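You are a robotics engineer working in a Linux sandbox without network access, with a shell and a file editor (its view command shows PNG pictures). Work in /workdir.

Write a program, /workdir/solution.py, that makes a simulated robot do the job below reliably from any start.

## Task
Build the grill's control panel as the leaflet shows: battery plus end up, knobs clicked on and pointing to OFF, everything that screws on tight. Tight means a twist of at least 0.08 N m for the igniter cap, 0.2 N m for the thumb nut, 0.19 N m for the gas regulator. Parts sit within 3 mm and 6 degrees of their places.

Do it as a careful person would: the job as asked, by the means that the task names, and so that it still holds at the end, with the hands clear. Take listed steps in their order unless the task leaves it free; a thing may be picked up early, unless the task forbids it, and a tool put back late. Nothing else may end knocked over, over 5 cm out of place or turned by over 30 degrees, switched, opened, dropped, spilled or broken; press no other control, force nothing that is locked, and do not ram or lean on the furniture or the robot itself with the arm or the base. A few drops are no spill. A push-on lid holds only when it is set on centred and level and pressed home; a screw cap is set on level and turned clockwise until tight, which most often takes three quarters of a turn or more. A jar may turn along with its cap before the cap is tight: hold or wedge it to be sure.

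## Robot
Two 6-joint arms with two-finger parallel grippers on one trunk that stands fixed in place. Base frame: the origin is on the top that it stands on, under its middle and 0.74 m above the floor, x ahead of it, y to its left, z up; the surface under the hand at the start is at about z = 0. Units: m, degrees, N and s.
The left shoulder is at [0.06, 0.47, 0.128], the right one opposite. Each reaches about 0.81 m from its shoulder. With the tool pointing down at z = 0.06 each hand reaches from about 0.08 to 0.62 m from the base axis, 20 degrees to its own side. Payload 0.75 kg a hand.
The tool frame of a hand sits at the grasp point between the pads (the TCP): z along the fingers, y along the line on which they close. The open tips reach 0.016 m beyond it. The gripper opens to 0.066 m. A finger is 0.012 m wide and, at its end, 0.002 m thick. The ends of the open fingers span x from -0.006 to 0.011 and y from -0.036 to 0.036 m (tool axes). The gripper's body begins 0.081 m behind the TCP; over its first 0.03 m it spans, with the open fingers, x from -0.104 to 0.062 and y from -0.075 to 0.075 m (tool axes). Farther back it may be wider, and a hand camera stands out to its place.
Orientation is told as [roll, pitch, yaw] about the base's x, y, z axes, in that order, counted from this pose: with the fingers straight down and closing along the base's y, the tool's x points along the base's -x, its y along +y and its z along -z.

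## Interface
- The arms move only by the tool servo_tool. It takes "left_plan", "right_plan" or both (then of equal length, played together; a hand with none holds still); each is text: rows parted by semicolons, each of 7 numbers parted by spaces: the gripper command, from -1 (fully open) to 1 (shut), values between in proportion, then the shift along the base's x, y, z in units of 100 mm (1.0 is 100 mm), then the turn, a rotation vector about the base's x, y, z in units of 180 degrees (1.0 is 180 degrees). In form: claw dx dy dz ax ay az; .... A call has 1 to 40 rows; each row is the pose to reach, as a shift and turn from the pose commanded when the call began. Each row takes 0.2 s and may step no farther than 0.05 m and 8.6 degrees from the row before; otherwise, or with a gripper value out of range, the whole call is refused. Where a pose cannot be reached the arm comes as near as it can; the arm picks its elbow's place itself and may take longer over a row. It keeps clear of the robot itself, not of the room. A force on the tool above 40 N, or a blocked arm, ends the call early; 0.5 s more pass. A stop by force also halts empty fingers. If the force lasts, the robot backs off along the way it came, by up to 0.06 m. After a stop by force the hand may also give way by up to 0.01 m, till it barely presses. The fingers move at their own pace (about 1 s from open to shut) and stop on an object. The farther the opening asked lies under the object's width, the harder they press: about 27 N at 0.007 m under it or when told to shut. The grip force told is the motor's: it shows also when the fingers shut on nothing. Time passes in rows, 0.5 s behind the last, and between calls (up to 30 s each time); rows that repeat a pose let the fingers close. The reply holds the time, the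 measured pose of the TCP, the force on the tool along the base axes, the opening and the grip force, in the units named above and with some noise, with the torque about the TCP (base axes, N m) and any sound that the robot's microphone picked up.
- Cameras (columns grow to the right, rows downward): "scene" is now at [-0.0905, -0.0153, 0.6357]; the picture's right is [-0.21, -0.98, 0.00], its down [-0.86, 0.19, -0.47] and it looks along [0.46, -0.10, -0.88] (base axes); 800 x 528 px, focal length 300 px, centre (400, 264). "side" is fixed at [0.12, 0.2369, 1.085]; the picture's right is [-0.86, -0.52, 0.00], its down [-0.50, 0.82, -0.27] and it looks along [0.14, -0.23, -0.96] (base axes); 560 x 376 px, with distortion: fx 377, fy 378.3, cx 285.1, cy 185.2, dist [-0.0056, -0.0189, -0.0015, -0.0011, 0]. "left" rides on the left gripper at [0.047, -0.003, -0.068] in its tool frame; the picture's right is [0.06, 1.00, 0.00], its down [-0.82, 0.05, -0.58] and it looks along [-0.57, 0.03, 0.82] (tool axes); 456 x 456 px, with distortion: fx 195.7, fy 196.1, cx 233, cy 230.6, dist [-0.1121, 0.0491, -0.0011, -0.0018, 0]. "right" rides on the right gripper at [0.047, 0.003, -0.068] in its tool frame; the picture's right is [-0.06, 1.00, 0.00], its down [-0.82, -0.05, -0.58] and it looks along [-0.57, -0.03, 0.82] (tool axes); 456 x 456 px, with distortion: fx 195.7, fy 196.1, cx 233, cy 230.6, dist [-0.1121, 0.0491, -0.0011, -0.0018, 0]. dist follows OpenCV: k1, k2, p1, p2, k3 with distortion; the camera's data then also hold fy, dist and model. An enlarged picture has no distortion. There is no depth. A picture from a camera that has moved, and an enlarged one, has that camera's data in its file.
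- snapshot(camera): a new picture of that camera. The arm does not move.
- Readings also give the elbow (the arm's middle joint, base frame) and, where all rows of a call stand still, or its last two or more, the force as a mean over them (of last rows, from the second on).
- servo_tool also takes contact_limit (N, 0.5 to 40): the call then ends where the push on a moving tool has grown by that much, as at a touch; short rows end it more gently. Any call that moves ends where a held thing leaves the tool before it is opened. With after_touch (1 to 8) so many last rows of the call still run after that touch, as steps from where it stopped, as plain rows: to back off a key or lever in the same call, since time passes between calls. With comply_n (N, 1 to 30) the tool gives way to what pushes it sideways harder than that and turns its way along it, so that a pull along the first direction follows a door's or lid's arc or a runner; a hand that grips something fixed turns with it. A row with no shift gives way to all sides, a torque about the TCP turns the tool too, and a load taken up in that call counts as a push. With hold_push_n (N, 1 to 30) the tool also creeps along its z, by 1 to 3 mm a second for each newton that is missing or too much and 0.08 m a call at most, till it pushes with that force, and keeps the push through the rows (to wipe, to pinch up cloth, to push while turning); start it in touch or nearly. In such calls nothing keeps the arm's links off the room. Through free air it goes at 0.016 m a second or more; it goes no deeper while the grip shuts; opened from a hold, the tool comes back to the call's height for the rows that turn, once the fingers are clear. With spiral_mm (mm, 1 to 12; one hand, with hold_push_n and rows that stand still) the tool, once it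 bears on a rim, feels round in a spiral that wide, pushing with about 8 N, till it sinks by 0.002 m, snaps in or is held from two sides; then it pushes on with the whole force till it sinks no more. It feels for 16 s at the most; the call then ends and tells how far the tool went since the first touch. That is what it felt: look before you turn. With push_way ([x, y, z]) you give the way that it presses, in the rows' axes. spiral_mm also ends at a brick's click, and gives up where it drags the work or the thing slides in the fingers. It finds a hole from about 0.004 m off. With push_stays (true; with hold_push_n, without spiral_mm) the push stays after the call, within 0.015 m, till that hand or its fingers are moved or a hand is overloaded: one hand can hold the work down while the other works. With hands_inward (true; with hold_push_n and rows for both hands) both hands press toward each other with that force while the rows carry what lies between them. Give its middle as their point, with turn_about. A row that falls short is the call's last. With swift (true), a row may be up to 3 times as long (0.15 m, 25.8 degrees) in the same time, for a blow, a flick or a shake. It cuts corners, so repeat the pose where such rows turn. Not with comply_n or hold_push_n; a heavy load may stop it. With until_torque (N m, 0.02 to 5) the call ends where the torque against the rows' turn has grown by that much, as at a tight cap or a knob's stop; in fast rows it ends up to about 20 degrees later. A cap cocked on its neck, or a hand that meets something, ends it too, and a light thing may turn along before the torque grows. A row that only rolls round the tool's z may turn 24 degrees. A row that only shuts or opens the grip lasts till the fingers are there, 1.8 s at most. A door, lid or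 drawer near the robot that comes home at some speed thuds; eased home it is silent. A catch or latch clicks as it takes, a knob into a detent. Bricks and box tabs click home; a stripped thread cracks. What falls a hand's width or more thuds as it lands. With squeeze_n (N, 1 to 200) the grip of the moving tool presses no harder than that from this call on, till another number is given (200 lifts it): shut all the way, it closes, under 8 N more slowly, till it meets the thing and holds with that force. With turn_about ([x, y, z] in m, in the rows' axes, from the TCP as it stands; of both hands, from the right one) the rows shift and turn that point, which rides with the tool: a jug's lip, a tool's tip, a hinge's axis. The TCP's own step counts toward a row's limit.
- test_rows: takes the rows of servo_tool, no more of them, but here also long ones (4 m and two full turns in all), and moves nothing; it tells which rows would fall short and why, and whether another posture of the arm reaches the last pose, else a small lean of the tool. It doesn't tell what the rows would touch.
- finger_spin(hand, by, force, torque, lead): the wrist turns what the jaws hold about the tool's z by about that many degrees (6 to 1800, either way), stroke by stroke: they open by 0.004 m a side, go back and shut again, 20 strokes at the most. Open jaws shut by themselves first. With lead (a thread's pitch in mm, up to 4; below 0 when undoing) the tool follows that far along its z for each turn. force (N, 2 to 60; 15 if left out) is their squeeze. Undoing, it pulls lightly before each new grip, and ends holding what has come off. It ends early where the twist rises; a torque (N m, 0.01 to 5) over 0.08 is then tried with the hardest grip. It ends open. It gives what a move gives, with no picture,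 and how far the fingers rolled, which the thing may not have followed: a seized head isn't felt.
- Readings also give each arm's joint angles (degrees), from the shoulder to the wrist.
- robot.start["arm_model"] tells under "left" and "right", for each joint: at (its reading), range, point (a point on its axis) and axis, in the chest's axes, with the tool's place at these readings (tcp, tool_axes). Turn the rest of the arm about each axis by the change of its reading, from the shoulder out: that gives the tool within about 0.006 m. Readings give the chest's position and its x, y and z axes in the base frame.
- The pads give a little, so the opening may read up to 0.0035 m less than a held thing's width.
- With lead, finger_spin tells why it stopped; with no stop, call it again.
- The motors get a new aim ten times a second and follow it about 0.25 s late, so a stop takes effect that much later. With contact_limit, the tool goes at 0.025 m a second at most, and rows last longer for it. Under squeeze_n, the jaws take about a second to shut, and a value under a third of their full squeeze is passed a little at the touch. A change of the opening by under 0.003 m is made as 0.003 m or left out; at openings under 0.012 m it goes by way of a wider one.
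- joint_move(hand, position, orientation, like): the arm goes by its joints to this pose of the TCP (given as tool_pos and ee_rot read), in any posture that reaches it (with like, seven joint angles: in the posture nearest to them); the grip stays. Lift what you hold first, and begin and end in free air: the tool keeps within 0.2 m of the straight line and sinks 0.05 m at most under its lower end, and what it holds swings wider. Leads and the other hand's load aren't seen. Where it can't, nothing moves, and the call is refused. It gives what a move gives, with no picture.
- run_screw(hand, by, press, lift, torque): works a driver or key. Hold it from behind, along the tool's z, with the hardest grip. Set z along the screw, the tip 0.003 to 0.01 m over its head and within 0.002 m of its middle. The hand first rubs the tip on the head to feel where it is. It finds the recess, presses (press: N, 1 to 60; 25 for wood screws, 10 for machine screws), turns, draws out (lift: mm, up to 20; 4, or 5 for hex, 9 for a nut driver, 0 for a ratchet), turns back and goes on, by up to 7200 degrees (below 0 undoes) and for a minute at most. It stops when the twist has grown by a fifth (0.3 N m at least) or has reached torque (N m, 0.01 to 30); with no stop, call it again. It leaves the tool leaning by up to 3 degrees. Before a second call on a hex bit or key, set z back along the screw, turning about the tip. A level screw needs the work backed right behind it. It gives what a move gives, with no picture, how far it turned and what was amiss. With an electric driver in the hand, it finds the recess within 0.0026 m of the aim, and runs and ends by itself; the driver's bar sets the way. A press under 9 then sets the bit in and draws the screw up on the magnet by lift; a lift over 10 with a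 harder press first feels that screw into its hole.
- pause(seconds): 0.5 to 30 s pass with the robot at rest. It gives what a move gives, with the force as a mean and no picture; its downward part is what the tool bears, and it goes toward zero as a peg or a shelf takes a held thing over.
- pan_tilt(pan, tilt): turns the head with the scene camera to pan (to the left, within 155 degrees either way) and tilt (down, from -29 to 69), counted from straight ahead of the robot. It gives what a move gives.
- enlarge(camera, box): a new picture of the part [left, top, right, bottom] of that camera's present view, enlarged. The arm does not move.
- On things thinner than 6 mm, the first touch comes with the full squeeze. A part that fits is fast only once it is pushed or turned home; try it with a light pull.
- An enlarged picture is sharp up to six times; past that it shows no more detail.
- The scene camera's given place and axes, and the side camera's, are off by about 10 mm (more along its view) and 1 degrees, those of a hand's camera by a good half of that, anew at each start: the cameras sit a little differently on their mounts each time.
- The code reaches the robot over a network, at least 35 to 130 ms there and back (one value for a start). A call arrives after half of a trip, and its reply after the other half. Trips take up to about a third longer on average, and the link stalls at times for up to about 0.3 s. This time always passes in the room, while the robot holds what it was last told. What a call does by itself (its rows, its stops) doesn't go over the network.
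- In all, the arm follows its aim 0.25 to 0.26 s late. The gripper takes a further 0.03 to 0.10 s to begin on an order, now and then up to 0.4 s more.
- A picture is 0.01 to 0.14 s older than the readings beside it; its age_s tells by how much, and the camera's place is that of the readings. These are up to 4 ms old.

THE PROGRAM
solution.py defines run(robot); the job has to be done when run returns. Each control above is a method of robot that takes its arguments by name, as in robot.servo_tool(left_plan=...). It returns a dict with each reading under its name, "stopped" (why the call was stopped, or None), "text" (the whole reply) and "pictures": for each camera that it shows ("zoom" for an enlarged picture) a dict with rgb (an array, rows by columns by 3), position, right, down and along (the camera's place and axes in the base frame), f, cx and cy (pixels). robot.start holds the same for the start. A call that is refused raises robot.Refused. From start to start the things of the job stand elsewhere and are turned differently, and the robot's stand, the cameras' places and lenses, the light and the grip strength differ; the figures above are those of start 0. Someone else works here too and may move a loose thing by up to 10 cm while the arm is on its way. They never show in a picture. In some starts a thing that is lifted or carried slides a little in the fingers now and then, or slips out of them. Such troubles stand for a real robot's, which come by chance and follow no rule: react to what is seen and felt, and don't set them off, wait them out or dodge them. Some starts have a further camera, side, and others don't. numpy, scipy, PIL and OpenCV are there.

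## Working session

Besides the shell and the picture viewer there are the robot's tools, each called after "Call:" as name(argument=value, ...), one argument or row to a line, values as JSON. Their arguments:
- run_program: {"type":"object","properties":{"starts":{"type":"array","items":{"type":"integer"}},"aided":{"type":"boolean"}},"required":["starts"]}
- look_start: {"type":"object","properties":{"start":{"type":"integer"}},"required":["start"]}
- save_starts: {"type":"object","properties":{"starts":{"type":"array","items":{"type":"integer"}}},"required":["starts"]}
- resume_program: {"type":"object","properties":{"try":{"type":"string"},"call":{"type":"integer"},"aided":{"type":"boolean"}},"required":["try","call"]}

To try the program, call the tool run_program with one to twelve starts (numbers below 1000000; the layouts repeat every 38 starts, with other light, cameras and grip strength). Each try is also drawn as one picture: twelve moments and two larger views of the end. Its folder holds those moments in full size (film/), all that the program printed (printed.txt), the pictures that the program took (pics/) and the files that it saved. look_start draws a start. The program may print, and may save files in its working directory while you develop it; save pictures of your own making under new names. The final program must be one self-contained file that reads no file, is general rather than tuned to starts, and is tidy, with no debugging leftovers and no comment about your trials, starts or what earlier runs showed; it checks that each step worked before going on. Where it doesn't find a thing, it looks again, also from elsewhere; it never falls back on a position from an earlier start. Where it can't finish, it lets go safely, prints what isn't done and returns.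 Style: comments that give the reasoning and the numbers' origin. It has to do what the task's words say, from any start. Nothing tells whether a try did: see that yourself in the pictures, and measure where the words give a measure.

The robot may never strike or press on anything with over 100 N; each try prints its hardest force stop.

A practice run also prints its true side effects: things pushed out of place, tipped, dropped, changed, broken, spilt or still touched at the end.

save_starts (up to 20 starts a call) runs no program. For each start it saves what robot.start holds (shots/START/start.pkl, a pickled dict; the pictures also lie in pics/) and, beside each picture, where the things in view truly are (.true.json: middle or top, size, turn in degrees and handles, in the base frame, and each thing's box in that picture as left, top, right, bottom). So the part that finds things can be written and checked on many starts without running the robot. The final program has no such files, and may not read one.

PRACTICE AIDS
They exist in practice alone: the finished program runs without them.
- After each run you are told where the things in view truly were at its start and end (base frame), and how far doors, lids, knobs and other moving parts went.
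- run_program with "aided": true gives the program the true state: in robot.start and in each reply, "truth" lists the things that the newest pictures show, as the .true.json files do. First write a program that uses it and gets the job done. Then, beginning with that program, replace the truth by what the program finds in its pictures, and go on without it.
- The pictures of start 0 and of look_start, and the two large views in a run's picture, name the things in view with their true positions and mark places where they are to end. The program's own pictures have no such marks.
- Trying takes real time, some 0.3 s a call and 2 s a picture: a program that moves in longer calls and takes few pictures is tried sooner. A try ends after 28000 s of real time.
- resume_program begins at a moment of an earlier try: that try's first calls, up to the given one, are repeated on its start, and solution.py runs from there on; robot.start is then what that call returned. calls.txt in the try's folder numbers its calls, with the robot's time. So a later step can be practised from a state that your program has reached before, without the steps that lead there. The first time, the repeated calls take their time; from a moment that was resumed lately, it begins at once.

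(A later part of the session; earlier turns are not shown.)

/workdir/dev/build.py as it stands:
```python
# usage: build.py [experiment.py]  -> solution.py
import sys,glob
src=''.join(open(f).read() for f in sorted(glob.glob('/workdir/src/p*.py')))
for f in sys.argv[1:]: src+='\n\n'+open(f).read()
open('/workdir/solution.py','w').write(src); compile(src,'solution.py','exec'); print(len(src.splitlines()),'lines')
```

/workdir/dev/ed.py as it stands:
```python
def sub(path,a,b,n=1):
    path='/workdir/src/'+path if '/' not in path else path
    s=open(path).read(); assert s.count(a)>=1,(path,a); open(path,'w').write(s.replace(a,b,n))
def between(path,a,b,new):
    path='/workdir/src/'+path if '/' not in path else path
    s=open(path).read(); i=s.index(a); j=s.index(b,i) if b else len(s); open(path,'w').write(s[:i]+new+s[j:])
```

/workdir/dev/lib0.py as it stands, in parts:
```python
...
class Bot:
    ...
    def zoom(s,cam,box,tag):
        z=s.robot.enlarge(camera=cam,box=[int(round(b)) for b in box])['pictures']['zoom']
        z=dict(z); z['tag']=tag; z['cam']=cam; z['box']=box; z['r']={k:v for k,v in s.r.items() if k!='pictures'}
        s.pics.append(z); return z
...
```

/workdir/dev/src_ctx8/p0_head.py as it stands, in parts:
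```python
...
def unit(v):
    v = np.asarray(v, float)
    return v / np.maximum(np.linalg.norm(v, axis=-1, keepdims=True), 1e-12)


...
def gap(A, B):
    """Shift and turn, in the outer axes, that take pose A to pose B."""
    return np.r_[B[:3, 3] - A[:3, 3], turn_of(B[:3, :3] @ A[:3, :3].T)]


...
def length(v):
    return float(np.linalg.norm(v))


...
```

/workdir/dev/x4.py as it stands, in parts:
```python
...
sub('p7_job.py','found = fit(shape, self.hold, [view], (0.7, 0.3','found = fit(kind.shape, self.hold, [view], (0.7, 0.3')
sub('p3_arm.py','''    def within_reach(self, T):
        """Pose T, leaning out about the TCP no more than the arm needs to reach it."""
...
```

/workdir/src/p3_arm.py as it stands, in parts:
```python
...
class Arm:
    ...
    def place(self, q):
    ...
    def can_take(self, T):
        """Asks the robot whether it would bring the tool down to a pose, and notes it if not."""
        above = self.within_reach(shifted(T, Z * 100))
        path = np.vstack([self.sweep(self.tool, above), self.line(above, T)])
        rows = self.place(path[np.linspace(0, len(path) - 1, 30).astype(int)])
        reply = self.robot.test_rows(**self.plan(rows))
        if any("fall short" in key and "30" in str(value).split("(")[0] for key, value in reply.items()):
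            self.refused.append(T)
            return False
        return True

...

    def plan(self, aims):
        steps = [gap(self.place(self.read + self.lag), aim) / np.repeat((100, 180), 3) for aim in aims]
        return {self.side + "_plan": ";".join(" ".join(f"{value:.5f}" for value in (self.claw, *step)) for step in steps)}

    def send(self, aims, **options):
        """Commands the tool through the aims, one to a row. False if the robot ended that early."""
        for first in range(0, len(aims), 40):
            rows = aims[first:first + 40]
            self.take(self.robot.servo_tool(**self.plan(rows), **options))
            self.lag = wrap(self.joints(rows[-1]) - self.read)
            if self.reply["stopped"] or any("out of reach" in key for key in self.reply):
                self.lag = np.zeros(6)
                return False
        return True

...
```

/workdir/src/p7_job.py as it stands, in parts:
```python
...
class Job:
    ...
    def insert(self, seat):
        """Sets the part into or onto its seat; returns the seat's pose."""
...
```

```bash
cd /workdir && cat dev/t57.py; for r in 040 041; do python3 dev/t57.py $r; done 2>&1 | cut -c1-250
```

```text
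# true and inspected offsets of mounted parts
import sys,glob,re,numpy as np,collections
num=lambda s:np.array(re.findall(r'-?\d+\.?\d*',s),float)
R=collections.defaultdict(list)
for f in sorted(sum([glob.glob(f'/workdir/runs/{a}*/log.txt') for a in sys.argv[1:]],[])):
    for l in open(f):
        if ' ALIGN ' in l: seat=num(l.split('ALIGN')[1])[:2]
        if ' inspected ' in l: ins=num(l.split('inspected')[1])
        if ' MOUNTED ' in l:
            k=l.split('MOUNTED ')[1].split('TRUE')[0].strip()
            t=num(l.split('TRUE')[1]) if 'TRUE' in l else np.full(6,np.nan)
            R[k].append(np.r_[ins[:3],ins[5],t[:2]-seat-((0,7.5) if k=='valve' else 0),t[3],(t[4]+90)%180-90])
np.set_printoptions(precision=1,suppress=True,linewidth=170)
for k,r in R.items():
    r=np.array(r); print(f'{k:12s}',len(r),'insp xy',np.quantile(np.hypot(r[:,0],r[:,1]),[.5,.9,1]),'mean',r[:,:2].mean(0),'z',np.quantile(r[:,2],[0,.5,1]),'| true xy',np.nanquantile(np.hypot(r[:,4],r[:,5]),[.5,.9,1]),'mean',np.nanmean(r[:,4:6],0),'foot',set(r[:,6][~np.isnan(r[:,6])].astype(int).tolist()),*(('yaw',np.quantile(r[:,3],[0,1]),np.nanquantile(r[:,7],[0,1])) if k in('valve','igniter','knob','panel') else ()))
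numpy/lib/_nanfunctions_impl.py:1598: RuntimeWarning: All-NaN slice encountered
  return _nanquantile_unchecked(
/workdir/dev/t57.py:15: RuntimeWarning: Mean of empty slice
  r=np.array(r); print(f'{k:12s}',len(r),'insp xy',np.quantile(np.hypot(r[:,0],r[:,1]),[.5,.9,1]),'mean',r[:,:2].mean(0),'z',np.quantile(r[:,2],[0,.5,1]),'| true xy',np.nanquantile(np.hypot(r[:,4],r[:,5]),[.5,.9,1]),'mean',np.nanmean(r[:,4:6],0),'foo
valve        18 insp xy [0.7 1.4 2.2] mean [0.5 0.2] z [-0.7 -0.2  0.5] | true xy [0.9 1.6 1.8] mean [ 0.2 -0.1] foot {20} yaw [-0.7  1.1] [-1.  1.]
igniter      6 insp xy [0.8 0.9 0.9] mean [ 0.5 -0. ] z [-0.9 -0.6  0.7] | true xy [1.  1.5 1.7] mean [0.5 0.2] foot {20} yaw [-1.   0.6] [0. 0.]
panel        6 insp xy [0.6 0.9 0.9] mean [0.2 0.1] z [-0.2 -0.1  0.2] | true xy [1.3 1.6 1.8] mean [-0.3  0. ] foot {45} yaw [-0.1  0.3] [0. 0.]
thumb nut    12 insp xy [0.3 0.7 0.9] mean [0.2 0. ] z [-0.4  0.2  1. ] | true xy [0.9 1.2 1.3] mean [ 0.  -0.3] foot {59}
bezel        18 insp xy [0.8 1.1 1.3] mean [0.2 0.1] z [-0.9 -0.1  0.3] | true xy [1.  1.9 2.7] mean [-0.3  0.3] foot {53}
knob         18 insp xy [0.8 1.1 1.4] mean [0.3 0.3] z [-1.4 -0.8 -0.1] | true xy [1.  1.5 1.9] mean [-0.2  0.5] foot {68} yaw [-1.   0.7] [-1.  0.]
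battery      6 insp xy [0.7 1.1 1.1] mean [0.3 0.2] z [0.4 0.6 0.7] | true xy [1.2 2.  2.5] mean [-0.   0.4] foot {30}
igniter cap  6 insp xy [1.  1.3 1.4] mean [ 0.5 -0.6] z [-0.8 -0.   0.8] | true xy [1.  1.4 1.4] mean [-0.2  0. ] foot {62}
regulator    6 insp xy [0.1 0.4 0.4] mean [ 0.1 -0.1] z [-0.3 -0.2  0.7] | true xy [nan nan nan] mean [nan nan] foot set()
numpy/lib/_nanfunctions_impl.py:1598: RuntimeWarning: All-NaN slice encountered
  return _nanquantile_unchecked(
/workdir/dev/t57.py:15: RuntimeWarning: Mean of empty slice
  r=np.array(r); print(f'{k:12s}',len(r),'insp xy',np.quantile(np.hypot(r[:,0],r[:,1]),[.5,.9,1]),'mean',r[:,:2].mean(0),'z',np.quantile(r[:,2],[0,.5,1]),'| true xy',np.nanquantile(np.hypot(r[:,4],r[:,5]),[.5,.9,1]),'mean',np.nanmean(r[:,4:6],0),'foo
valve        27 insp xy [0.7 0.9 1.2] mean [0.4 0.1] z [-1.1 -0.2  0.7] | true xy [0.9 1.1 1.4] mean [ 0.2 -0.2] foot {20} yaw [-0.6  1.1] [-1.  1.]
igniter      9 insp xy [0.6 0.9 1. ] mean [0.4 0.1] z [-0.9 -0.5 -0.3] | true xy [0.8 1.3 1.4] mean [0.2 0.1] foot {20} yaw [-0.4  1. ] [-1.  1.]
panel        9 insp xy [0.8 1.2 1.3] mean [0.1 0.2] z [-0.3  0.1  1.5] | true xy [1.  1.4 1.6] mean [ 0.  -0.1] foot {45} yaw [-0.2  0.3] [-1.  0.]
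thumb nut    18 insp xy [0.2 0.4 0.7] mean [-0.  0.] z [-0.5  0.2  0.5] | true xy [0.8 1.3 1.7] mean [0.  0.2] foot {59}
bezel        27 insp xy [1.1 1.6 1.7] mean [0.4 0.2] z [-0.5 -0.1  0.8] | true xy [1.3 2.1 2.5] mean [0.1 0.3] foot {53}
knob         27 insp xy [0.6 0.9 1.1] mean [0.2 0.2] z [-1.1 -0.5 -0.1] | true xy [0.8 1.4 1.8] mean [-0.1  0.3] foot {68} yaw [-1.2  1.1] [-1.  1.]
battery      9 insp xy [0.6 1.1 1.3] mean [-0.1  0.4] z [-0.2  0.5  0.8] | true xy [1.3 2.  2.1] mean [-0.7  0.5] foot {30}
igniter cap  9 insp xy [0.9 1.2 1.3] mean [ 0.3 -0.6] z [-1.2 -0.4  0.3] | true xy [0.6 1.3 1.4] mean [-0.2  0.1] foot {62}
regulator    9 insp xy [0.2 0.3 0.4] mean [-0.  -0.1] z [-0.9 -0.3  0.1] | true xy [nan nan nan] mean [nan nan] foot set()
```

```bash
cd /workdir && ls runs/041_start18; grep -h "tighten" runs/041_start*/log.txt | cut -c1-110 | head -70
```

```text
calls.txt
film
film.png
log.txt
pics
printed.txt
solution.py
state0.pkl
state1.pkl
state10.pkl
state11.pkl
state12.pkl
state13.pkl
state14.pkl
state15.pkl
state16.pkl
state2.pkl
state3.pkl
state4.pkl
state5.pkl
state6.pkl
state7.pkl
state8.pkl
state9.pkl
views
[378]   tighten [0.0, 0.12, 0.14, 0.12, 0.14, 0.2, 0.27, 0.24] w 23.9 walk [-0.6 -0. ] TRUE [-110.     0.8   6
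[392]   tighten [0.0, 0.2, 0.17, 0.15, 0.12, 0.05, 0.17, 0.25] w 23.2 walk [-0.8 -0.3] TRUE [-110.     0.8   6
[401]   tighten [0.0, 0.13, 0.24, 0.28, 0.33] w 23.5 walk [ 0.3 -0.6] TRUE [-110.     0.8   66. ] foot 59 yaw 
[412]   tighten [0.0, 0.02, 0.12, 0.25, 0.27, 0.32] w 23.5 walk [-1.   1.4] TRUE [-110.     0.8   66. ] foot 5
[474]   tighten [0.0, 0.04, 0.02, 0.06, 0.01, 0.02, 0.05, 0.02] w 23.7 walk [-0.9  0. ] TRUE [180.    0.9  70.
[489]   tighten [0.0, 0.03, 0.02, -0.02, -0.01, -0.02, 0.01, 0.01] w 23.7 walk [ 0.2 -0.9] TRUE [180.    0.9  
[501]   tighten [0.0, 0.05, 0.07, -0.01, -0.04, 0.02, 0.01, 0.07] w 23.5 walk [-0.8  1.8] TRUE [180.    0.9  7
[515]   tighten [0.0, 0.04, 0.07, 0.09, 0.08, 0.08, 0.09, 0.06] w 23.7 walk [-0.2 -1.7] TRUE [180.    0.9  70.
[527]   tighten [0.0, 0.0, 0.04, 0.07, 0.01, 0.03, 0.05, 0.05] w 23.5 walk [-0.8  0.6] TRUE [180.    0.9  70. 
[571]   tighten [0.0, 0.0, 0.05, 0.01, 0.05, 0.06, 0.02, 0.02] w 23.9 walk [-1.   0.5] TRUE [180.   -0.1  67. 
[585]   tighten [0.0, 0.02, 0.1, 0.03, 0.07, 0.04, 0.09, 0.01] w 23.9 walk [-0.3 -1.2] TRUE [180.   -0.1  67. 
[597]   tighten [0.0, 0.05, 0.04, 0.11, 0.05, 0.05, 0.07, 0.07] w 23.5 walk [-2.3  1.7] TRUE [180.   -0.1  67.
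[609]   tighten [0.0, 0.03, 0.04, 0.06, 0.08, 0.09, 0.1, 0.1] w 23.9 walk [ 1.1 -2.6] TRUE [180.   -0.1  67. ]
[622]   tighten [0.0, 0.01, -0.02, 0.05, 0.04, 0.01, -0.01, 0.02] w 23.9 walk [-0.5  1.7] TRUE [180.   -0.1  6
[642]   tighten [0.0, 0.07, 0.06, 0.11, 0.11, 0.08, 0.04, 0.08] w 23.5 walk [-1.9 -0. ] TRUE [180.   -0.1  66.
[656]   tighten [0.0, 0.08, 0.14, 0.18, 0.17, 0.19, 0.17, 0.22] w 23.5 walk [ 0.6 -1. ] TRUE [180.   -0.1  66.
[666]   tighten [0.0, 0.15, 0.19, 0.25, 0.25, 0.34] w 23.5 walk [-2.7  2.3] TRUE [180.   -0.1  66. ] foot 59 y
[678]   tighten [0.0, 0.1, 0.13, 0.22, 0.24, 0.29, 0.28, 0.25] w 23.7 walk [ 3.1 -3. ] TRUE [180.   -0.1  66. 
[690]   tighten [0.0, 0.28, 0.22, 0.18, 0.18, 0.17, 0.1, 0.04] w 23.5 walk [-1.6  0.9] TRUE [180.   -0.1  66. 
[1019]   tighten [0.0, 0.06, 0.13, 0.16, 0.19] w 27.8 walk [-0.3 -0.9] TRUE [133.   -0.3  77. ] foot 62 yaw -3
[1026]   tighten [0.0, 0.22] w 28.1 walk [0.4 0.2] TRUE [132.   -0.3  77. ] foot 62 yaw -33 tilt 1
[1090]   tighten [0.0, 0.27, 0.26, 0.34] w 45.1 walk [-1.6 -0.7] 
[1098]   tighten [0.0, 0.34] w 44.6 walk [-2.2 -0.2] 
[399]   tighten [0.0, 0.16, 0.18, 0.2, 0.21, 0.19, 0.18, 0.16] w 24.1 walk [-0.5 -0.1] TRUE [-110.1    1.2   6
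[415]   tighten [0.0, 0.15, 0.14, 0.14, 0.18, 0.25, 0.28, 0.31] w 23.4 walk [-0.6  0.8] TRUE [-110.1    1.2   
[426]   tighten [0.0, 0.28, 0.32] w 23.4 walk [ 0.1 -0.1] TRUE [-110.1    1.2   66. ] foot 59 yaw 50 tilt 0
[543]   tighten [0.0, 0.16, 0.13, 0.25, 0.23, 0.23, 0.25, 0.24] w 24.1 walk [-1.3 -0.3] TRUE [180.2   1.4  66.
[555]   tighten [0.0, 0.11, 0.08, 0.04, 0.09, 0.18, 0.22, 0.27] w 23.4 walk [ 1.5 -0.1] TRUE [180.2   1.4  66.
[563]   tighten [0.0, 0.26, 0.28, 0.38] w 23.4 walk [-1.4 -0.3] TRUE [180.2   1.4  66. ] foot 59 yaw 20 tilt 0
[571]   tighten [0.0, 0.21, 0.31] w 23.4 walk [-1.  -0.2] TRUE [180.2   1.4  66. ] foot 59 yaw 19 tilt 0
[862]   tighten [0.0, 0.04, 0.09, 0.35] w 28.1 walk [-0.8 -0.4] TRUE [133.1   1.   77. ] foot 62 yaw -77 tilt 
[868]   tighten [0.0, 0.31] w 27.7 walk [0.4 0.8] TRUE [133.1   1.   77. ] foot 62 yaw -77 tilt 0
[936]   tighten [0.0, 0.16, 0.2, 0.27, 0.3] w 44.6 walk [ 0.1 -0.2] 
[942]   tighten [0.0, 0.32] w 45.4 walk [ 0.4 -0.5] 
[343]   tighten [0.0, 0.05, 0.07, -0.01, 0.05, 0.13, 0.17, 0.17] w 23.2 walk [0.4 0.3] TRUE [-110.1   -0.2   6
[350]   tighten [0.0, 0.28, 0.31] w 23.2 walk [0.3 0.4] TRUE [-110.1   -0.2   66. ] foot 59 yaw -55 tilt 0
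[362]   tighten [0.0, 0.25, 0.2, 0.21, 0.12, 0.08, 0.2, 0.21] w 23.2 walk [0.2 0.5] TRUE [-110.1   -0.2   66. 
[374]   tighten [0.0, 0.29, 0.24, 0.17, 0.09, 0.06, 0.1, 0.16] w 23.2 walk [0.4 0.5] TRUE [-110.1   -0.2   66.
[383]   tighten [0.0, 0.05, 0.24, 0.27, 0.41] w 23.2 walk [0.  0.3] TRUE [-110.1   -0.2   66. ] foot 59 yaw -5
[475]   tighten [0.0, 0.09, 0.11, 0.15, 0.18, 0.26, 0.25, 0.26] w 23.9 walk [-0.4  0.9] TRUE [180.1  -0.3  66.
[487]   tighten [0.0, 0.26, 0.19, 0.21, 0.18, 0.17, 0.1, 0.08] w 23.6 walk [-1.3  0.1] TRUE [180.1  -0.3  66. 
[497]   tighten [0.0, 0.09, 0.13, 0.17, 0.22, 0.32] w 23.6 walk [-0.6  1.4] TRUE [180.1  -0.3  66. ] foot 59 y
[509]   tighten [0.0, 0.1, 0.06, 0.12, 0.18, 0.29, 0.4] w 23.2 walk [-1.2  0. ] TRUE [180.1  -0.3  66. ] foot 
[937]   tighten [0.0, 0.01, 0.0, 0.22] w 27.9 walk [-0.6 -0.8] TRUE [133.1  -0.6  77. ] foot 62 yaw -103 tilt 
[946]   tighten [0.0, 0.17, 0.24] w 27.9 walk [0.  0.9] TRUE [133.1  -0.6  77. ] foot 62 yaw -105 tilt 0
[1013]   tighten [0.0, 0.16, 0.16, 0.2, 0.29, 0.35] w 45.0 walk [-0.6 -0.3] 
[1019]   tighten [0.0, 0.33] w 44.6 walk [-0.7 -0.5] 
[382]   tighten [0.0, 0.08, 0.12, 0.12, 0.11, 0.13, 0.17, 0.25] w 23.3 walk [-0.8 -2.9] TRUE [-110.    1.   66
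[393]   tighten [0.0, 0.24, 0.24, 0.29, 0.32] w 23.3 walk [-1.4 -2.2] TRUE [-110.    1.   66.] foot 59 yaw -89
[403]   tighten [0.0, 0.33] w 23.6 walk [-1.4 -0.5] TRUE [-110.    1.   66.] foot 59 yaw -90 tilt 0
[533]   tighten [0.0, 0.15, 0.17, 0.18, 0.24, 0.33] w 23.5 walk [-1.2  0. ] TRUE [180.    1.1  66. ] foot 59 y
[545]   tighten [0.0, 0.29, 0.29, 0.21, 0.23, 0.15, 0.1, 0.2] w 23.5 walk [0.3 0.5] TRUE [180.    1.1  66. ] f
[554]   tighten [0.0, 0.12, 0.14, 0.35] w 23.1 walk [-1.3  0.4] TRUE [180.    1.1  66. ] foot 59 yaw -151 tilt
[874]   tighten [0.0, 0.11, 0.4] w 28.1 walk [-0.7  0.3] TRUE [133.    0.3  77. ] foot 62 yaw -34 tilt 1
[880]   tighten [0.0, 0.31] w 27.5 walk [ 0.3 -0.3] TRUE [133.    1.3  77. ] foot 62 yaw -33 tilt 0
[945]   tighten [0.0, 0.23, 0.29, 0.28, 0.34] w 44.5 walk [-1.  -2.5] 
[951]   tighten [0.0, 0.38] w 45.1 walk [-2.3 -1.4] 
[503]   tighten [0.0, 0.12, 0.2, 0.24, 0.31] w 23.2 walk [-1.   0.3] TRUE [-109.3   -0.4   66. ] foot 59 yaw -
[511]   tighten [0.0, 0.25, 0.31] w 23.8 walk [-0.  -1.9] TRUE [-109.3   -0.4   66. ] foot 59 yaw -62 tilt 0
[607]   tighten [0.0, 0.1, 0.13, 0.15, 0.15, 0.24, 0.25, 0.29] w 23.5 walk [-0.9  1.3] TRUE [179.5   0.5  66. 
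[615]   tighten [0.0, 0.28, 0.33] w 23.5 walk [-1.3  0.8] TRUE [179.5   0.5  66. ] foot 59 yaw -8 tilt 0
[631]   tighten [0.0, 0.24, 0.15, 0.1, 0.11, 0.19, 0.23, 0.38] w 23.5 walk [-1.1  2.2] TRUE [179.5   0.5  66. 
[1115]   tighten [0.0, 0.14, 0.12, 0.2] w 27.5 walk [-0.2 -0.1] TRUE [132.3  -0.2  77. ] foot 62 yaw 38 tilt 0
[1124]   tighten [0.0, 0.32] w 28.0 walk [ 0.2 -0.5] TRUE [132.4   0.8  77. ] foot 62 yaw 38 tilt 1
[1180]   tighten [0.0, 0.2, 0.37] w 45.0 walk [0.1 0.1] 
[1186]   tighten [0.0, 0.33] w 44.7 walk [-0.5  0.3] 
[428]   tighten [0.0, 0.09, 0.19, 0.15, 0.16, 0.23, 0.28, 0.31] w 23.4 walk [-0.4  0.1] TRUE [-109.5   -0.5   
[434]   tighten [0.0, 0.31] w 23.5 walk [-0.3  0. ] TRUE [-109.5   -0.5   66. ] foot 59 yaw -154 tilt 0
[526]   tighten [0.0, 0.11, 0.06, 0.06, 0.19, 0.23, 0.29, 0.29] w 23.4 walk [-1.6 -0.2] TRUE [179.7   0.3  66.
[540]   tighten [0.0, 0.3, 0.3, 0.23, 0.22, 0.21, 0.19, 0.17] w 23.9 walk [0.2 0.7] TRUE [179.7   0.3  66. ] f
```

```bash
cd /workdir && grep -ho "'heard': '[^']*'" runs/*/log.txt | sed 's/[0-9.]\+/N/g' | sort | uniq -c | sort -rn | head -20; grep -l -i "crack" runs/*/log.txt runs/*/printed.txt runs/*/calls.txt | head; cat runs/041_start18/printed.txt; head -5 runs/041_start18/calls.txt
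```

```text
     80 'heard': 'snap'
     59 'heard': 'thud'
! 136 the left arm stopped: stopped in row 5 (left hand): the held thing left the tool; the commanded pose is now the measured one
! 287 the igniter does not sit in its place
! 996 the igniter cap cannot be brought to its seat
All parts are mounted.
mounted 16 cpu 169 wall 1447
1 2.4 s servo_tool
2 3.6 s servo_tool
3 3.8 s enlarge
4 5.0 s servo_tool
5 5.2 s enlarge
```

```bash
cd /workdir && grep -c "thud" runs/0[34]*/log.txt | grep -v ":0"; grep -B6 -A3 "thud" runs/04*/log.txt | cut -c1-230 | head -120
```

```text
runs/035_start10/log.txt:11
runs/035_start11/log.txt:10
runs/035_start13/log.txt:9
runs/035_start14/log.txt:10
runs/035_start17/log.txt:9
runs/035_start9/log.txt:9
runs/040_start12/log.txt:1
runs/040_start12/log.txt-[314]    c l 4 at [245.3 -34.2  25. ] cmd-read [ 3.4 -7.3 16.1 -2.  -0.2  0.2] F [ 1.9 -2.2 -5.4] w 23.6 el 59.8
runs/040_start12/log.txt-[315]    v100 sight_held sup 0.8 113 moved [-0.   0.   0.   0.1  0.  -0. ]
runs/040_start12/log.txt-[315]    v101 sight_held sup 0.83 113 moved [ 6.6 -0.   1.9  0.1 48.5  0. ]
runs/040_start12/log.txt-[315]    held True [ 0.   0.  -0.7  0.1  0.1 -0.2] w 23.6 true-est [-0.5 -0.4  0. ] 1
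runs/040_start12/log.txt-[315]  picked w 23.6 F 29.1 hold-nominal [ 0.   0.  -0.7  0.1  0.1 -0.2]
runs/040_start12/log.txt-[315]  ALIGN [-110.    0.   59.] q [-52.6  17.3  96.    0.2  66.8 -87.6]
runs/040_start12/log.txt:[316]   ! servo_tool {}  (left hand): the held thing left the tool; the commanded pose i {'heard': 'thud'}
runs/040_start12/log.txt-[316]    c l 10 at [303.9  36.  138.9] cmd-read [ 32.5 114.4 -21.5  -0.3   0.5  11.5] F [ 1.4 -2.4  0.4] w 0.0 el 63.3
runs/040_start12/log.txt-[316] SETBACK the left arm stopped: stopped in row 6 (left hand): the held thing left the tool; the commanded pose is now the measured one TRUE [ -11.4 -108.4    8. ] foot 0 yaw 127 tilt 180
runs/040_start12/log.txt-[316] RECOVER
```

```bash
cd /workdir && ls dev | head -100; ls dev/*.png | head -30; ls runs | head -20
```

```text
P.pkl
P_bezel.pkl
P_cap.pkl
P_knob.pkl
P_nut.pkl
P_regulator.pkl
Q_battery.pkl
Q_bezel.pkl
Q_cap.pkl
Q_igniter.pkl
Q_knob.pkl
Q_nut.pkl
Q_regulator.pkl
Q_valve.pkl
__pycache__
allparts.py
build.py
cal.pkl
cfg.json
e1.py
e2.py
e3.py
e4.py
e5.py
e_base.py
e_base2.py
e_cal.py
e_fric.py
e_lag.py
e_map.py
e_mess.py
e_nut.py
e_piv.py
e_survey.py
e_wr.py
ed.py
fallen.pkl
fing.pkl
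geo_cal.py
geo_cal2.py
geo_fing.py
geo_fing2.py
geo_man.py
geo_man2.py
geo_parts.py
geo_roll.py
h.py
ins.py
lay.py
lg.sh
lib0.py
m0.png
m12.png
m16.png
m4.png
m8.png
man.pkl
mont.py
o0.txt
o1.txt
p.out
p2_backup.py
p2_backup2.py
p2_backup3.py
parts.pkl
plot.py
rec0.pkl
rec1.pkl
refit.py
roll.pkl
showd.py
sm.py
src_ctx5
src_ctx8
st.py
sv.py
t1.py
t10.py
t11.py
t12.py
t13.py
t14.py
t15.py
t16.py
t17.py
t18.py
t19.py
t2.py
t20.py
t21.py
t21b.py
t21c.py
t22.py
t23.py
t24.py
t25.py
t26.py
t27.py
t28.py
t29.py
dev/m0.png
dev/m12.png
dev/m16.png
dev/m4.png
dev/m8.png
dev/v.png
dev/v2.png
002_start0
004_start0
005_start38
006_start1
006_start2
006_start38
007_start0
008_start0
009_start6
010_start0
010_start1
010_start2
010_start3
011_start2
011_start3
012_start2
012_start3
013_start0
014_start0
014_start1
```

```bash
cd /workdir && python3 - <<'E'
import sys; sys.path.insert(0,'dev')
from ed import *
sub('p3_arm.py','''        reply = self.robot.test_rows(**self.plan(rows))
''','''        reply = self.robot.test_rows(**self.plan(rows, unwound=True))
''')
between('p3_arm.py','    def plan(self, aims):','    def send(','''    def plan(self, aims, unwound=False):
        """The aims as rows. test_rows goes straight from one rotation vector to the next, so for it they
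        have to be unwound: past half a turn they run on, rather than jump to the other side."""
        steps = np.array([gap(self.place(self.read + self.lag), aim) for aim in aims])
        for before, turn in zip(steps[:, 3:], steps[1:, 3:]) if unwound else ():
            turn[:] = min(turn, turn - 360 * unit(turn), key=lambda each: length(each - before))
        rows = [(self.claw, *step) for step in steps / np.repeat((100, 180), 3)]
        return {self.side + "_plan": ";".join(" ".join(f"{value:.5f}" for value in row) for row in rows)}

''')
E
python3 dev/build.py; ls runs/002_start0 runs/002_start0/pics runs/004_start0/pics | head -60; du -sh runs; df -h /workdir | tail -1
```

```text
2026 lines
runs/002_start0:
calls.txt
film
film.png
pics
printed.txt
solution.py

runs/002_start0/pics:
000_left.json
000_left.png
000_right.json
000_right.png
000_scene.json
000_scene.png
000_side.json
000_side.png
002_zoom.json
002_zoom.png
003_zoom.json
003_zoom.png
004_zoom.json
004_zoom.png
005_zoom.json
005_zoom.png
006_zoom.json
006_zoom.png
007_zoom.json
007_zoom.png
008_zoom.json
008_zoom.png

runs/004_start0/pics:
000_left.json
000_left.png
000_right.json
000_right.png
000_scene.json
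000_scene.png
000_side.json
000_side.png
093_left.json
093_left.png
094_zoom.json
094_zoom.png
095_zoom.json
095_zoom.png
096_zoom.json
096_zoom.png
097_zoom.json
097_zoom.png
7.5G	runs
/dev/vda        252G  9.5G   72G  12% /
```

```bash
cd /workdir && python3 - <<'E'
import cv2,numpy as np,glob
fs=sorted(glob.glob('runs/002_start0/pics/*zoom.png'))
ims=[cv2.resize(cv2.imread(f),(400,264)) for f in fs]
ims+= [np.zeros_like(ims[0])]*(-len(ims)%4)
cv2.imwrite('dev/v.png',np.vstack([np.hstack(ims[i:i+4]) for i in range(0,len(ims),4)]))
print(fs)
E
```

```text
['runs/002_start0/pics/002_zoom.png', 'runs/002_start0/pics/003_zoom.png', 'runs/002_start0/pics/004_zoom.png', 'runs/002_start0/pics/005_zoom.png', 'runs/002_start0/pics/006_zoom.png', 'runs/002_start0/pics/007_zoom.png', 'runs/002_start0/pics/008_zoom.png']
```

View /workdir/dev/v.png

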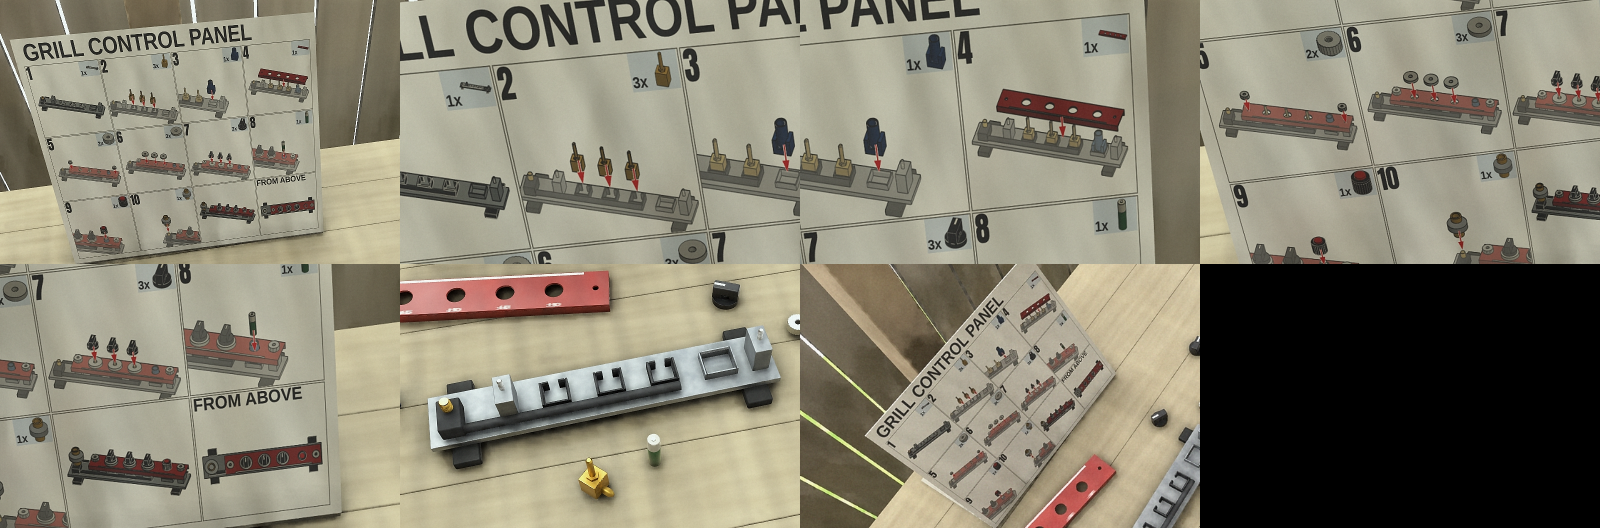

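Call:
run_program(
  starts=[40,42,44,46],
  aided=false,
)

```text
start 40: the program ran to its end; ended at 712 s after 644 calls; force stops 0; side effects: none; picture: runs/042_start40/film.png
truly, at the start (base frame, m): gas manifold middle [0.325, -0.086, 0.036], turned -91.0 degrees; gas valve middle [0.078, 0.336, 0.031], turned 116.0 degrees; knob bezel middle [0.096, -0.022, 0.007], turned 15.0 degrees; gas valve middle [0.161, 0.149, 0.031], turned 119.0 degrees; knob bezel middle [0.232, 0.199, 0.007], turned -96.0 degrees; gas valve middle [0.523, 0.284, 0.031], turned 3.0 degrees; knob bezel middle [0.446, 0.171, 0.007], turned 143.0 degrees; spark igniter middle [0.297, 0.41, 0.026], turned -59.0 degrees; igniter battery middle [0.216, -0.348, 0.025], turned -132.0 degrees; front panel middle [0.473, -0.08, 0.007], turned -90.0 degrees; burner knob middle [0.215, -0.115, 0.013], turned 35.0 degrees; burner knob middle [0.149, -0.203, 0.013], turned -117.0 degrees; burner knob middle [0.284, -0.453, 0.013], turned 72.0 degrees; thumb nut middle [0.093, -0.254, 0.008], turned 114.0 degrees; thumb nut middle [0.202, 0.007, 0.008], turned 78.0 degrees; igniter cap middle [0.461, -0.408, 0.015], turned -48.0 degrees
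truly, at the end (base frame, m): gas manifold middle [0.325, -0.086, 0.036], turned -91.0 degrees; gas valve middle [0.332, -0.153, 0.051], turned -91.0 degrees; knob bezel middle [0.096, -0.022, 0.007], turned 15.0 degrees; gas valve middle [0.332, -0.092, 0.051], turned -90.0 degrees; knob bezel middle [0.232, 0.199, 0.007], turned -96.0 degrees; gas valve middle [0.333, -0.03, 0.051], turned -90.0 degrees; knob bezel middle [0.446, 0.171, 0.007], turned 143.0 degrees; spark igniter middle [0.323, -0.223, 0.05], turned 89.0 degrees; igniter battery middle [0.216, -0.348, 0.025], turned -132.0 degrees; front panel middle [0.473, -0.08, 0.007], turned -90.0 degrees; burner knob middle [0.215, -0.115, 0.013], turned 35.0 degrees; burner knob middle [0.149, -0.203, 0.013], turned -117.0 degrees; burner knob middle [0.284, -0.453, 0.013], turned 72.0 degrees; thumb nut middle [0.093, -0.254, 0.008], turned 114.0 degrees; thumb nut middle [0.202, 0.007, 0.008], turned 78.0 degrees; igniter cap middle [0.461, -0.408, 0.015], turned -48.0 degrees
Given up, because no hand can take the igniter.
Not done: igniter, panel, thumb nut, thumb nut, bezel, bezel, bezel, knob, knob, knob, battery, igniter cap, regulator.

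start 42: the program ran to its end; ended at 2025 s after 1075 calls; force stops 0; side effects: none; picture: runs/042_start42/film.png
truly, at the start (base frame, m): gas manifold middle [0.292, 0.135, 0.036], turned -90.0 degrees; gas valve middle [0.491, 0.391, 0.031], turned 4.0 degrees; knob bezel middle [0.178, 0.236, 0.007], turned 101.0 degrees; gas valve middle [0.278, 0.497, 0.031], turned -79.0 degrees; knob bezel middle [0.161, 0.142, 0.007], turned 154.0 degrees; gas valve middle [0.43, 0.568, 0.031], turned 7.0 degrees; knob bezel middle [0.015, 0.158, 0.007], turned 92.0 degrees; spark igniter middle [0.244, 0.411, 0.026], turned -46.0 degrees; igniter battery middle [0.171, -0.008, 0.025], turned -39.0 degrees; front panel middle [0.452, 0.188, 0.007], turned -85.0 degrees; burner knob middle [0.389, -0.195, 0.013], turned -119.0 degrees; burner knob middle [0.109, 0.021, 0.013], turned 152.0 degrees; burner knob middle [0.145, -0.188, 0.013], turned -4.0 degrees; thumb nut middle [0.159, 0.292, 0.008], turned -73.0 degrees; thumb nut middle [0.075, -0.222, 0.008], turned -159.0 degrees; igniter cap middle [0.172, -0.055, 0.015], turned -10.0 degrees
truly, at the end (base frame, m): gas manifold middle [0.29, 0.134, 0.036], turned -91.0 degrees; gas valve middle [0.298, 0.13, 0.051], turned -91.0 degrees; knob bezel middle [0.291, 0.191, 0.06], turned 84.0 degrees; gas valve middle [0.296, 0.067, 0.051], turned -91.0 degrees; knob bezel middle [0.29, 0.13, 0.06], turned 107.0 degrees; gas valve middle [0.299, 0.191, 0.051], turned -91.0 degrees; knob bezel middle [0.289, 0.067, 0.06], turned 75.0 degrees; spark igniter middle [0.288, 0.002, 0.046], turned 86.0 degrees; igniter battery middle [0.289, 0.002, 0.055], turned 23.0 degrees; front panel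 middle [0.289, 0.099, 0.052], turned -91.0 degrees; burner knob middle [0.292, 0.191, 0.081], turned -91.0 degrees; burner knob middle [0.289, 0.067, 0.081], turned -91.0 degrees; burner knob middle [0.291, 0.13, 0.081], turned -92.0 degrees; thumb nut middle [0.292, 0.244, 0.066], turned 25.0 degrees; thumb nut middle [0.288, -0.046, 0.066], turned 73.0 degrees; igniter cap middle [0.288, 0.002, 0.077], turned 179.0 degrees
All parts are mounted.

start 44: the program ran to its end; ended at 1666 s after 1096 calls; force stops 0; side effects: none; picture: runs/042_start44/film.png
truly, at the start (base frame, m): gas manifold middle [0.29, -0.005, 0.036], turned -90.0 degrees; gas valve middle [0.206, 0.434, 0.031], turned -73.0 degrees; knob bezel middle [0.296, 0.383, 0.007], turned 20.0 degrees; gas valve middle [0.331, 0.253, 0.031], turned -71.0 degrees; knob bezel middle [0.188, 0.063, 0.007], turned 165.0 degrees; gas valve middle [0.503, 0.224, 0.031], turned 128.0 degrees; knob bezel middle [0.173, -0.072, 0.007], turned 175.0 degrees; spark igniter middle [0.09, 0.169, 0.026], turned -75.0 degrees; igniter battery middle [0.089, 0.02, 0.025], turned 95.0 degrees; front panel middle [0.438, -0.002, 0.007], turned 107.0 degrees; burner knob middle [0.042, -0.22, 0.013], turned -51.0 degrees; burner knob middle [0.325, -0.394, 0.013], turned 15.0 degrees; burner knob middle [0.215, -0.255, 0.013], turned -74.0 degrees; thumb nut middle [0.419, -0.341, 0.008], turned 44.0 degrees; thumb nut middle [0.041, 0.1, 0.008], turned 145.0 degrees; igniter cap middle [0.154, -0.25, 0.015], turned 17.0 degrees
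truly, at the end (base frame, m): gas manifold middle [0.287, -0.005, 0.036], turned -90.0 degrees; gas valve middle [0.293, -0.071, 0.051], turned -91.0 degrees; knob bezel middle [0.287, 0.052, 0.06], turned 36.0 degrees; gas valve middle [0.294, 0.052, 0.051], turned -90.0 degrees; knob bezel middle [0.288, -0.01, 0.06], turned 150.0 degrees; gas valve middle [0.294, -0.009, 0.051], turned -90.0 degrees; knob bezel middle [0.287, -0.07, 0.06], turned -157.0 degrees; spark igniter middle [0.287, -0.138, 0.046], turned 87.0 degrees; igniter battery middle [0.288, -0.138, 0.055], turned 27.0 degrees; front panel middle [0.287, -0.039, 0.052], turned -90.0 degrees; burner knob middle [0.286, -0.071, 0.081], turned -91.0 degrees; burner knob middle [0.287, 0.052, 0.081], turned -90.0 degrees; burner knob middle [0.287, -0.009, 0.081], turned -90.0 degrees; thumb nut middle [0.286, 0.105, 0.066], turned -158.0 degrees; thumb nut middle [0.287, -0.185, 0.066], turned -117.0 degrees; igniter cap middle [0.287, -0.138, 0.077], turned 0.0 degrees
All parts are mounted.

start 46: the program ran to its end; ended at 1321 s after 906 calls; force stops 0; side effects: none; picture: runs/042_start46/film.png
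truly, at the start (base frame, m): gas manifold middle [0.348, -0.073, 0.036], turned -92.0 degrees; gas valve middle [0.179, 0.142, 0.031], turned -45.0 degrees; knob bezel middle [0.212, 0.372, 0.007], turned 147.0 degrees; gas valve middle [0.368, 0.2, 0.031], turned 138.0 degrees; knob bezel middle [0.344, 0.336, 0.007], turned -70.0 degrees; gas valve middle [0.343, 0.448, 0.031], turned -75.0 degrees; knob bezel middle [0.138, -0.018, 0.007], turned 65.0 degrees; spark igniter middle [0.104, 0.273, 0.026], turned 139.0 degrees; igniter battery middle [0.218, -0.172, 0.025], turned -73.0 degrees; front panel middle [0.464, -0.094, 0.007], turned -89.0 degrees; burner knob middle [0.241, -0.256, 0.013], turned -64.0 degrees; burner knob middle [0.26, -0.372, 0.013], turned 108.0 degrees; burner knob middle [0.338, -0.394, 0.013], turned -1.0 degrees; thumb nut middle [0.533, -0.177, 0.008], turned -171.0 degrees; thumb nut middle [0.263, -0.569, 0.008], turned 81.0 degrees; igniter cap middle [0.531, -0.337, 0.015], turned -104.0 degrees
truly, at the end (base frame, m): gas manifold middle [0.345, -0.072, 0.036], turned -91.0 degrees; gas valve middle [0.351, -0.138, 0.051], turned -91.0 degrees; knob bezel middle [0.344, -0.138, 0.06], turned -97.0 degrees; gas valve middle [0.353, -0.076, 0.051], turned -91.0 degrees; knob bezel middle [0.346, -0.016, 0.06], turned 135.0 degrees; gas valve middle [0.354, -0.015, 0.051], turned -91.0 degrees; knob bezel middle [0.345, -0.076, 0.06], turned 78.0 degrees; spark igniter middle [0.342, -0.205, 0.046], turned 86.0 degrees; igniter battery middle [0.342, -0.205, 0.055], turned -5.0 degrees; front panel middle [0.344, -0.107, 0.052], turned -91.0 degrees; burner knob middle [0.344, -0.138, 0.081], turned -92.0 degrees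; burner knob middle [0.347, -0.015, 0.081], turned -91.0 degrees; burner knob middle [0.346, -0.076, 0.081], turned -91.0 degrees; thumb nut middle [0.341, -0.252, 0.066], turned -154.0 degrees; thumb nut middle [0.348, 0.038, 0.066], turned 50.0 degrees; igniter cap middle [0.342, -0.205, 0.077], turned 43.0 degrees
All parts are mounted.
```

```bash
cd /workdir && tail -n +150 runs/042_start40/calls.txt | awk '{printf "%s:%s ",$1,$4} END{print ""}' | cut -c1-3000; ls runs/042_start40/pics | tail -5; python3 dev/build.py dev/h.py
```

```text
150:enlarge 151:servo_tool 152:servo_tool 153:enlarge 154:servo_tool 155:servo_tool 156:servo_tool 157:enlarge 158:servo_tool 159:servo_tool 160:enlarge 161:servo_tool 162:servo_tool 163:servo_tool 164:servo_tool 165:servo_tool 166:enlarge 167:servo_tool 168:test_rows 169:test_rows 170:servo_tool 171:servo_tool 172:enlarge 173:servo_tool 174:servo_tool 175:enlarge 176:servo_tool 177:servo_tool 178:servo_tool 179:servo_tool 180:servo_tool 181:enlarge 182:servo_tool 183:enlarge 184:enlarge 185:servo_tool 186:servo_tool 187:enlarge 188:servo_tool 189:servo_tool 190:servo_tool 191:servo_tool 192:servo_tool 193:servo_tool 194:servo_tool 195:servo_tool 196:servo_tool 197:servo_tool 198:servo_tool 199:enlarge 200:enlarge 201:servo_tool 202:test_rows 203:test_rows 204:servo_tool 205:servo_tool 206:enlarge 207:servo_tool 208:servo_tool 209:enlarge 210:servo_tool 211:servo_tool 212:servo_tool 213:servo_tool 214:servo_tool 215:servo_tool 216:servo_tool 217:enlarge 218:servo_tool 219:enlarge 220:servo_tool 221:servo_tool 222:servo_tool 223:servo_tool 224:servo_tool 225:enlarge 226:servo_tool 227:test_rows 228:test_rows 229:servo_tool 230:servo_tool 231:enlarge 232:servo_tool 233:servo_tool 234:enlarge 235:servo_tool 236:servo_tool 237:servo_tool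 238:servo_tool 239:enlarge 240:servo_tool 241:enlarge 242:enlarge 243:servo_tool 244:servo_tool 245:enlarge 246:servo_tool 247:servo_tool 248:servo_tool 249:servo_tool 250:servo_tool 251:enlarge 252:servo_tool 253:servo_tool 254:servo_tool 255:servo_tool 256:servo_tool 257:servo_tool 258:servo_tool 259:servo_tool 260:enlarge 261:enlarge 262:servo_tool 263:enlarge 264:enlarge 265:enlarge 266:pan_tilt 267:snapshot 268:enlarge 269:enlarge 270:pan_tilt 271:snapshot 272:enlarge 273:enlarge 274:enlarge 275:enlarge 276:pan_tilt 277:snapshot 278:enlarge 279:enlarge 280:pan_tilt 281:snapshot 282:enlarge 283:enlarge 284:enlarge 285:enlarge 286:enlarge 287:pan_tilt 288:snapshot 289:enlarge 290:enlarge 291:enlarge 292:enlarge 293:enlarge 294:enlarge 295:enlarge 296:enlarge 297:enlarge 298:enlarge 299:enlarge 300:enlarge 301:enlarge 302:enlarge 303:enlarge 304:test_rows 305:test_rows 306:servo_tool 307:servo_tool 308:enlarge 309:servo_tool 310:servo_tool 311:enlarge 312:servo_tool 313:servo_tool 314:servo_tool 315:servo_tool 316:enlarge 317:servo_tool 318:enlarge 319:servo_tool 320:enlarge 321:servo_tool 322:servo_tool 323:servo_tool 324:servo_tool 325:servo_tool 326:enlarge 327:servo_tool 328:enlarge 329:enlarge 330:enlarge 331:pan_tilt 332:snapshot 333:enlarge 334:enlarge 335:pan_tilt 336:snapshot 337:enlarge 338:enlarge 339:enlarge 340:enlarge 341:pan_tilt 342:snapshot 343:enlarge 344:enlarge 345:pan_tilt 346:snapshot 347:enlarge 348:enlarge 349:enlarge 350:enlarge 351:enlarge 352:enlarge 353:enlarge 354:enlarge 355:pan_tilt 356:snapshot 357:enlarge 358:enlarge 359:enlarge 360:enlarge 361:enlarge 362:enlarge 363:enlarge 364:enlarge 365:enlarge 366:enlarge 367:enlarge 368:enlarge 369:enlarge 370:enlarge 371:enlarge 372:enlarge 
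683_zoom.png
684_zoom.json
684_zoom.png
685_zoom.json
685_zoom.png
2154 lines
```

View /workdir/runs/042_start40/film.png

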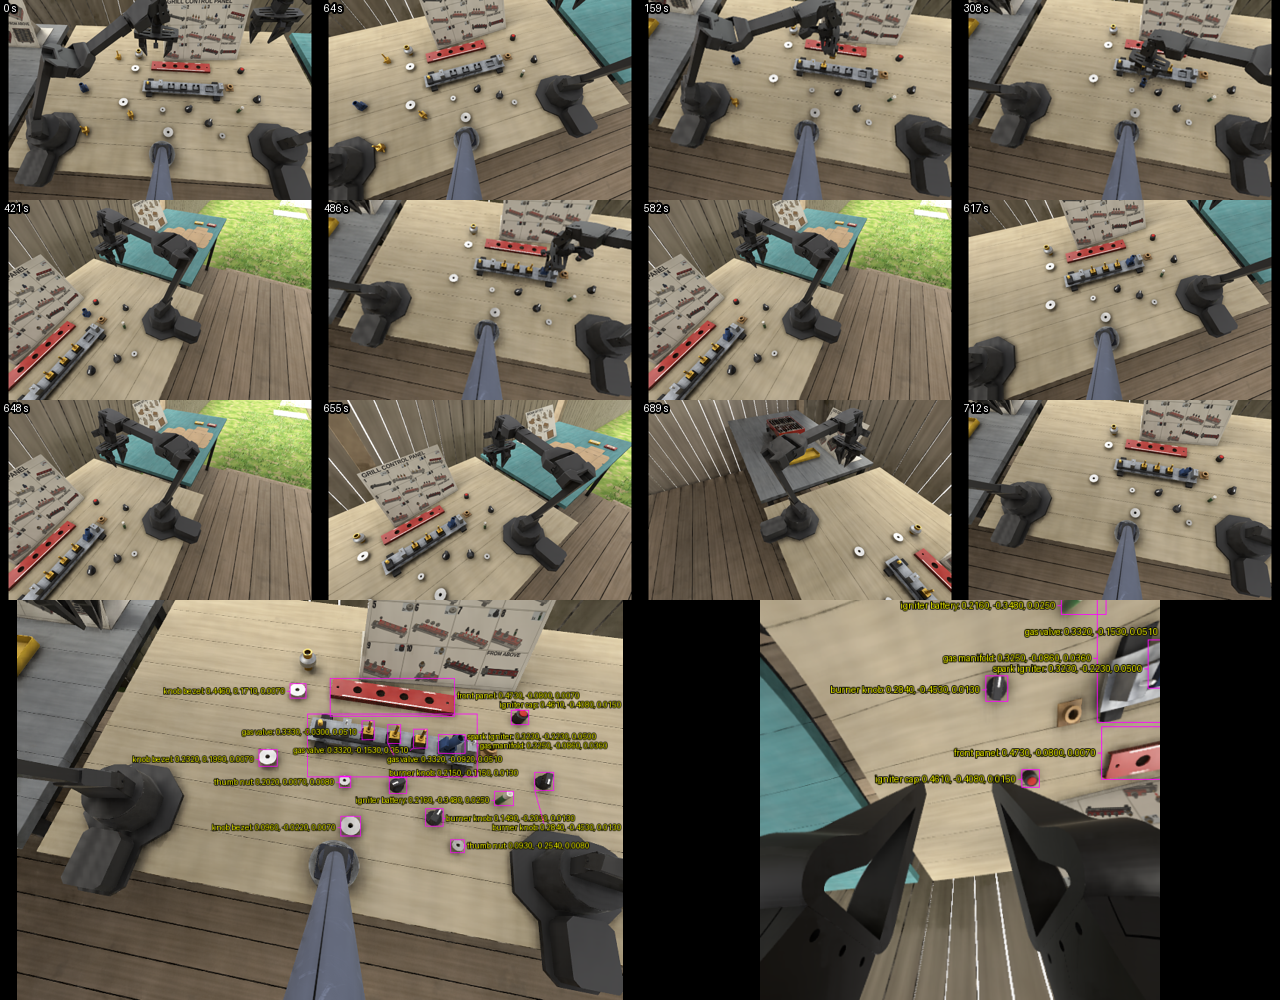

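```bash
cd /workdir && cat > dev/pv.py <<'E'
# montage of the hand-camera pictures of a run between two picture numbers
import sys,glob,json,cv2,numpy as np
run,a,b=sys.argv[1],int(sys.argv[2]),int(sys.argv[3]); cols=int(sys.argv[4]) if len(sys.argv)>4 else 6
ims=[]
for f in sorted(glob.glob(f'/workdir/runs/{run}/pics/*_zoom.png'),key=lambda f:int(f.split('/')[-1].split('_')[0])):
    n=int(f.split('/')[-1].split('_')[0])
    if a<=n<=b:
        im=cv2.imread(f)
        if im.shape[0]!=im.shape[1]: continue
        s=1500//cols; im=cv2.resize(im,(s,s),interpolation=cv2.INTER_AREA); cv2.putText(im,str(n),(4,18),0,.6,(0,255,255),2); ims.append(im)
print(len(ims)); ims=ims[:cols*5]; ims+=[np.zeros_like(ims[0])]*(-len(ims)%cols)
cv2.imwrite('/workdir/dev/v.png',np.vstack([np.hstack(ims[i:i+cols]) for i in range(0,len(ims),cols)]))
E
python3 dev/pv.py 042_start40 235 700 7
```

```text
34
```

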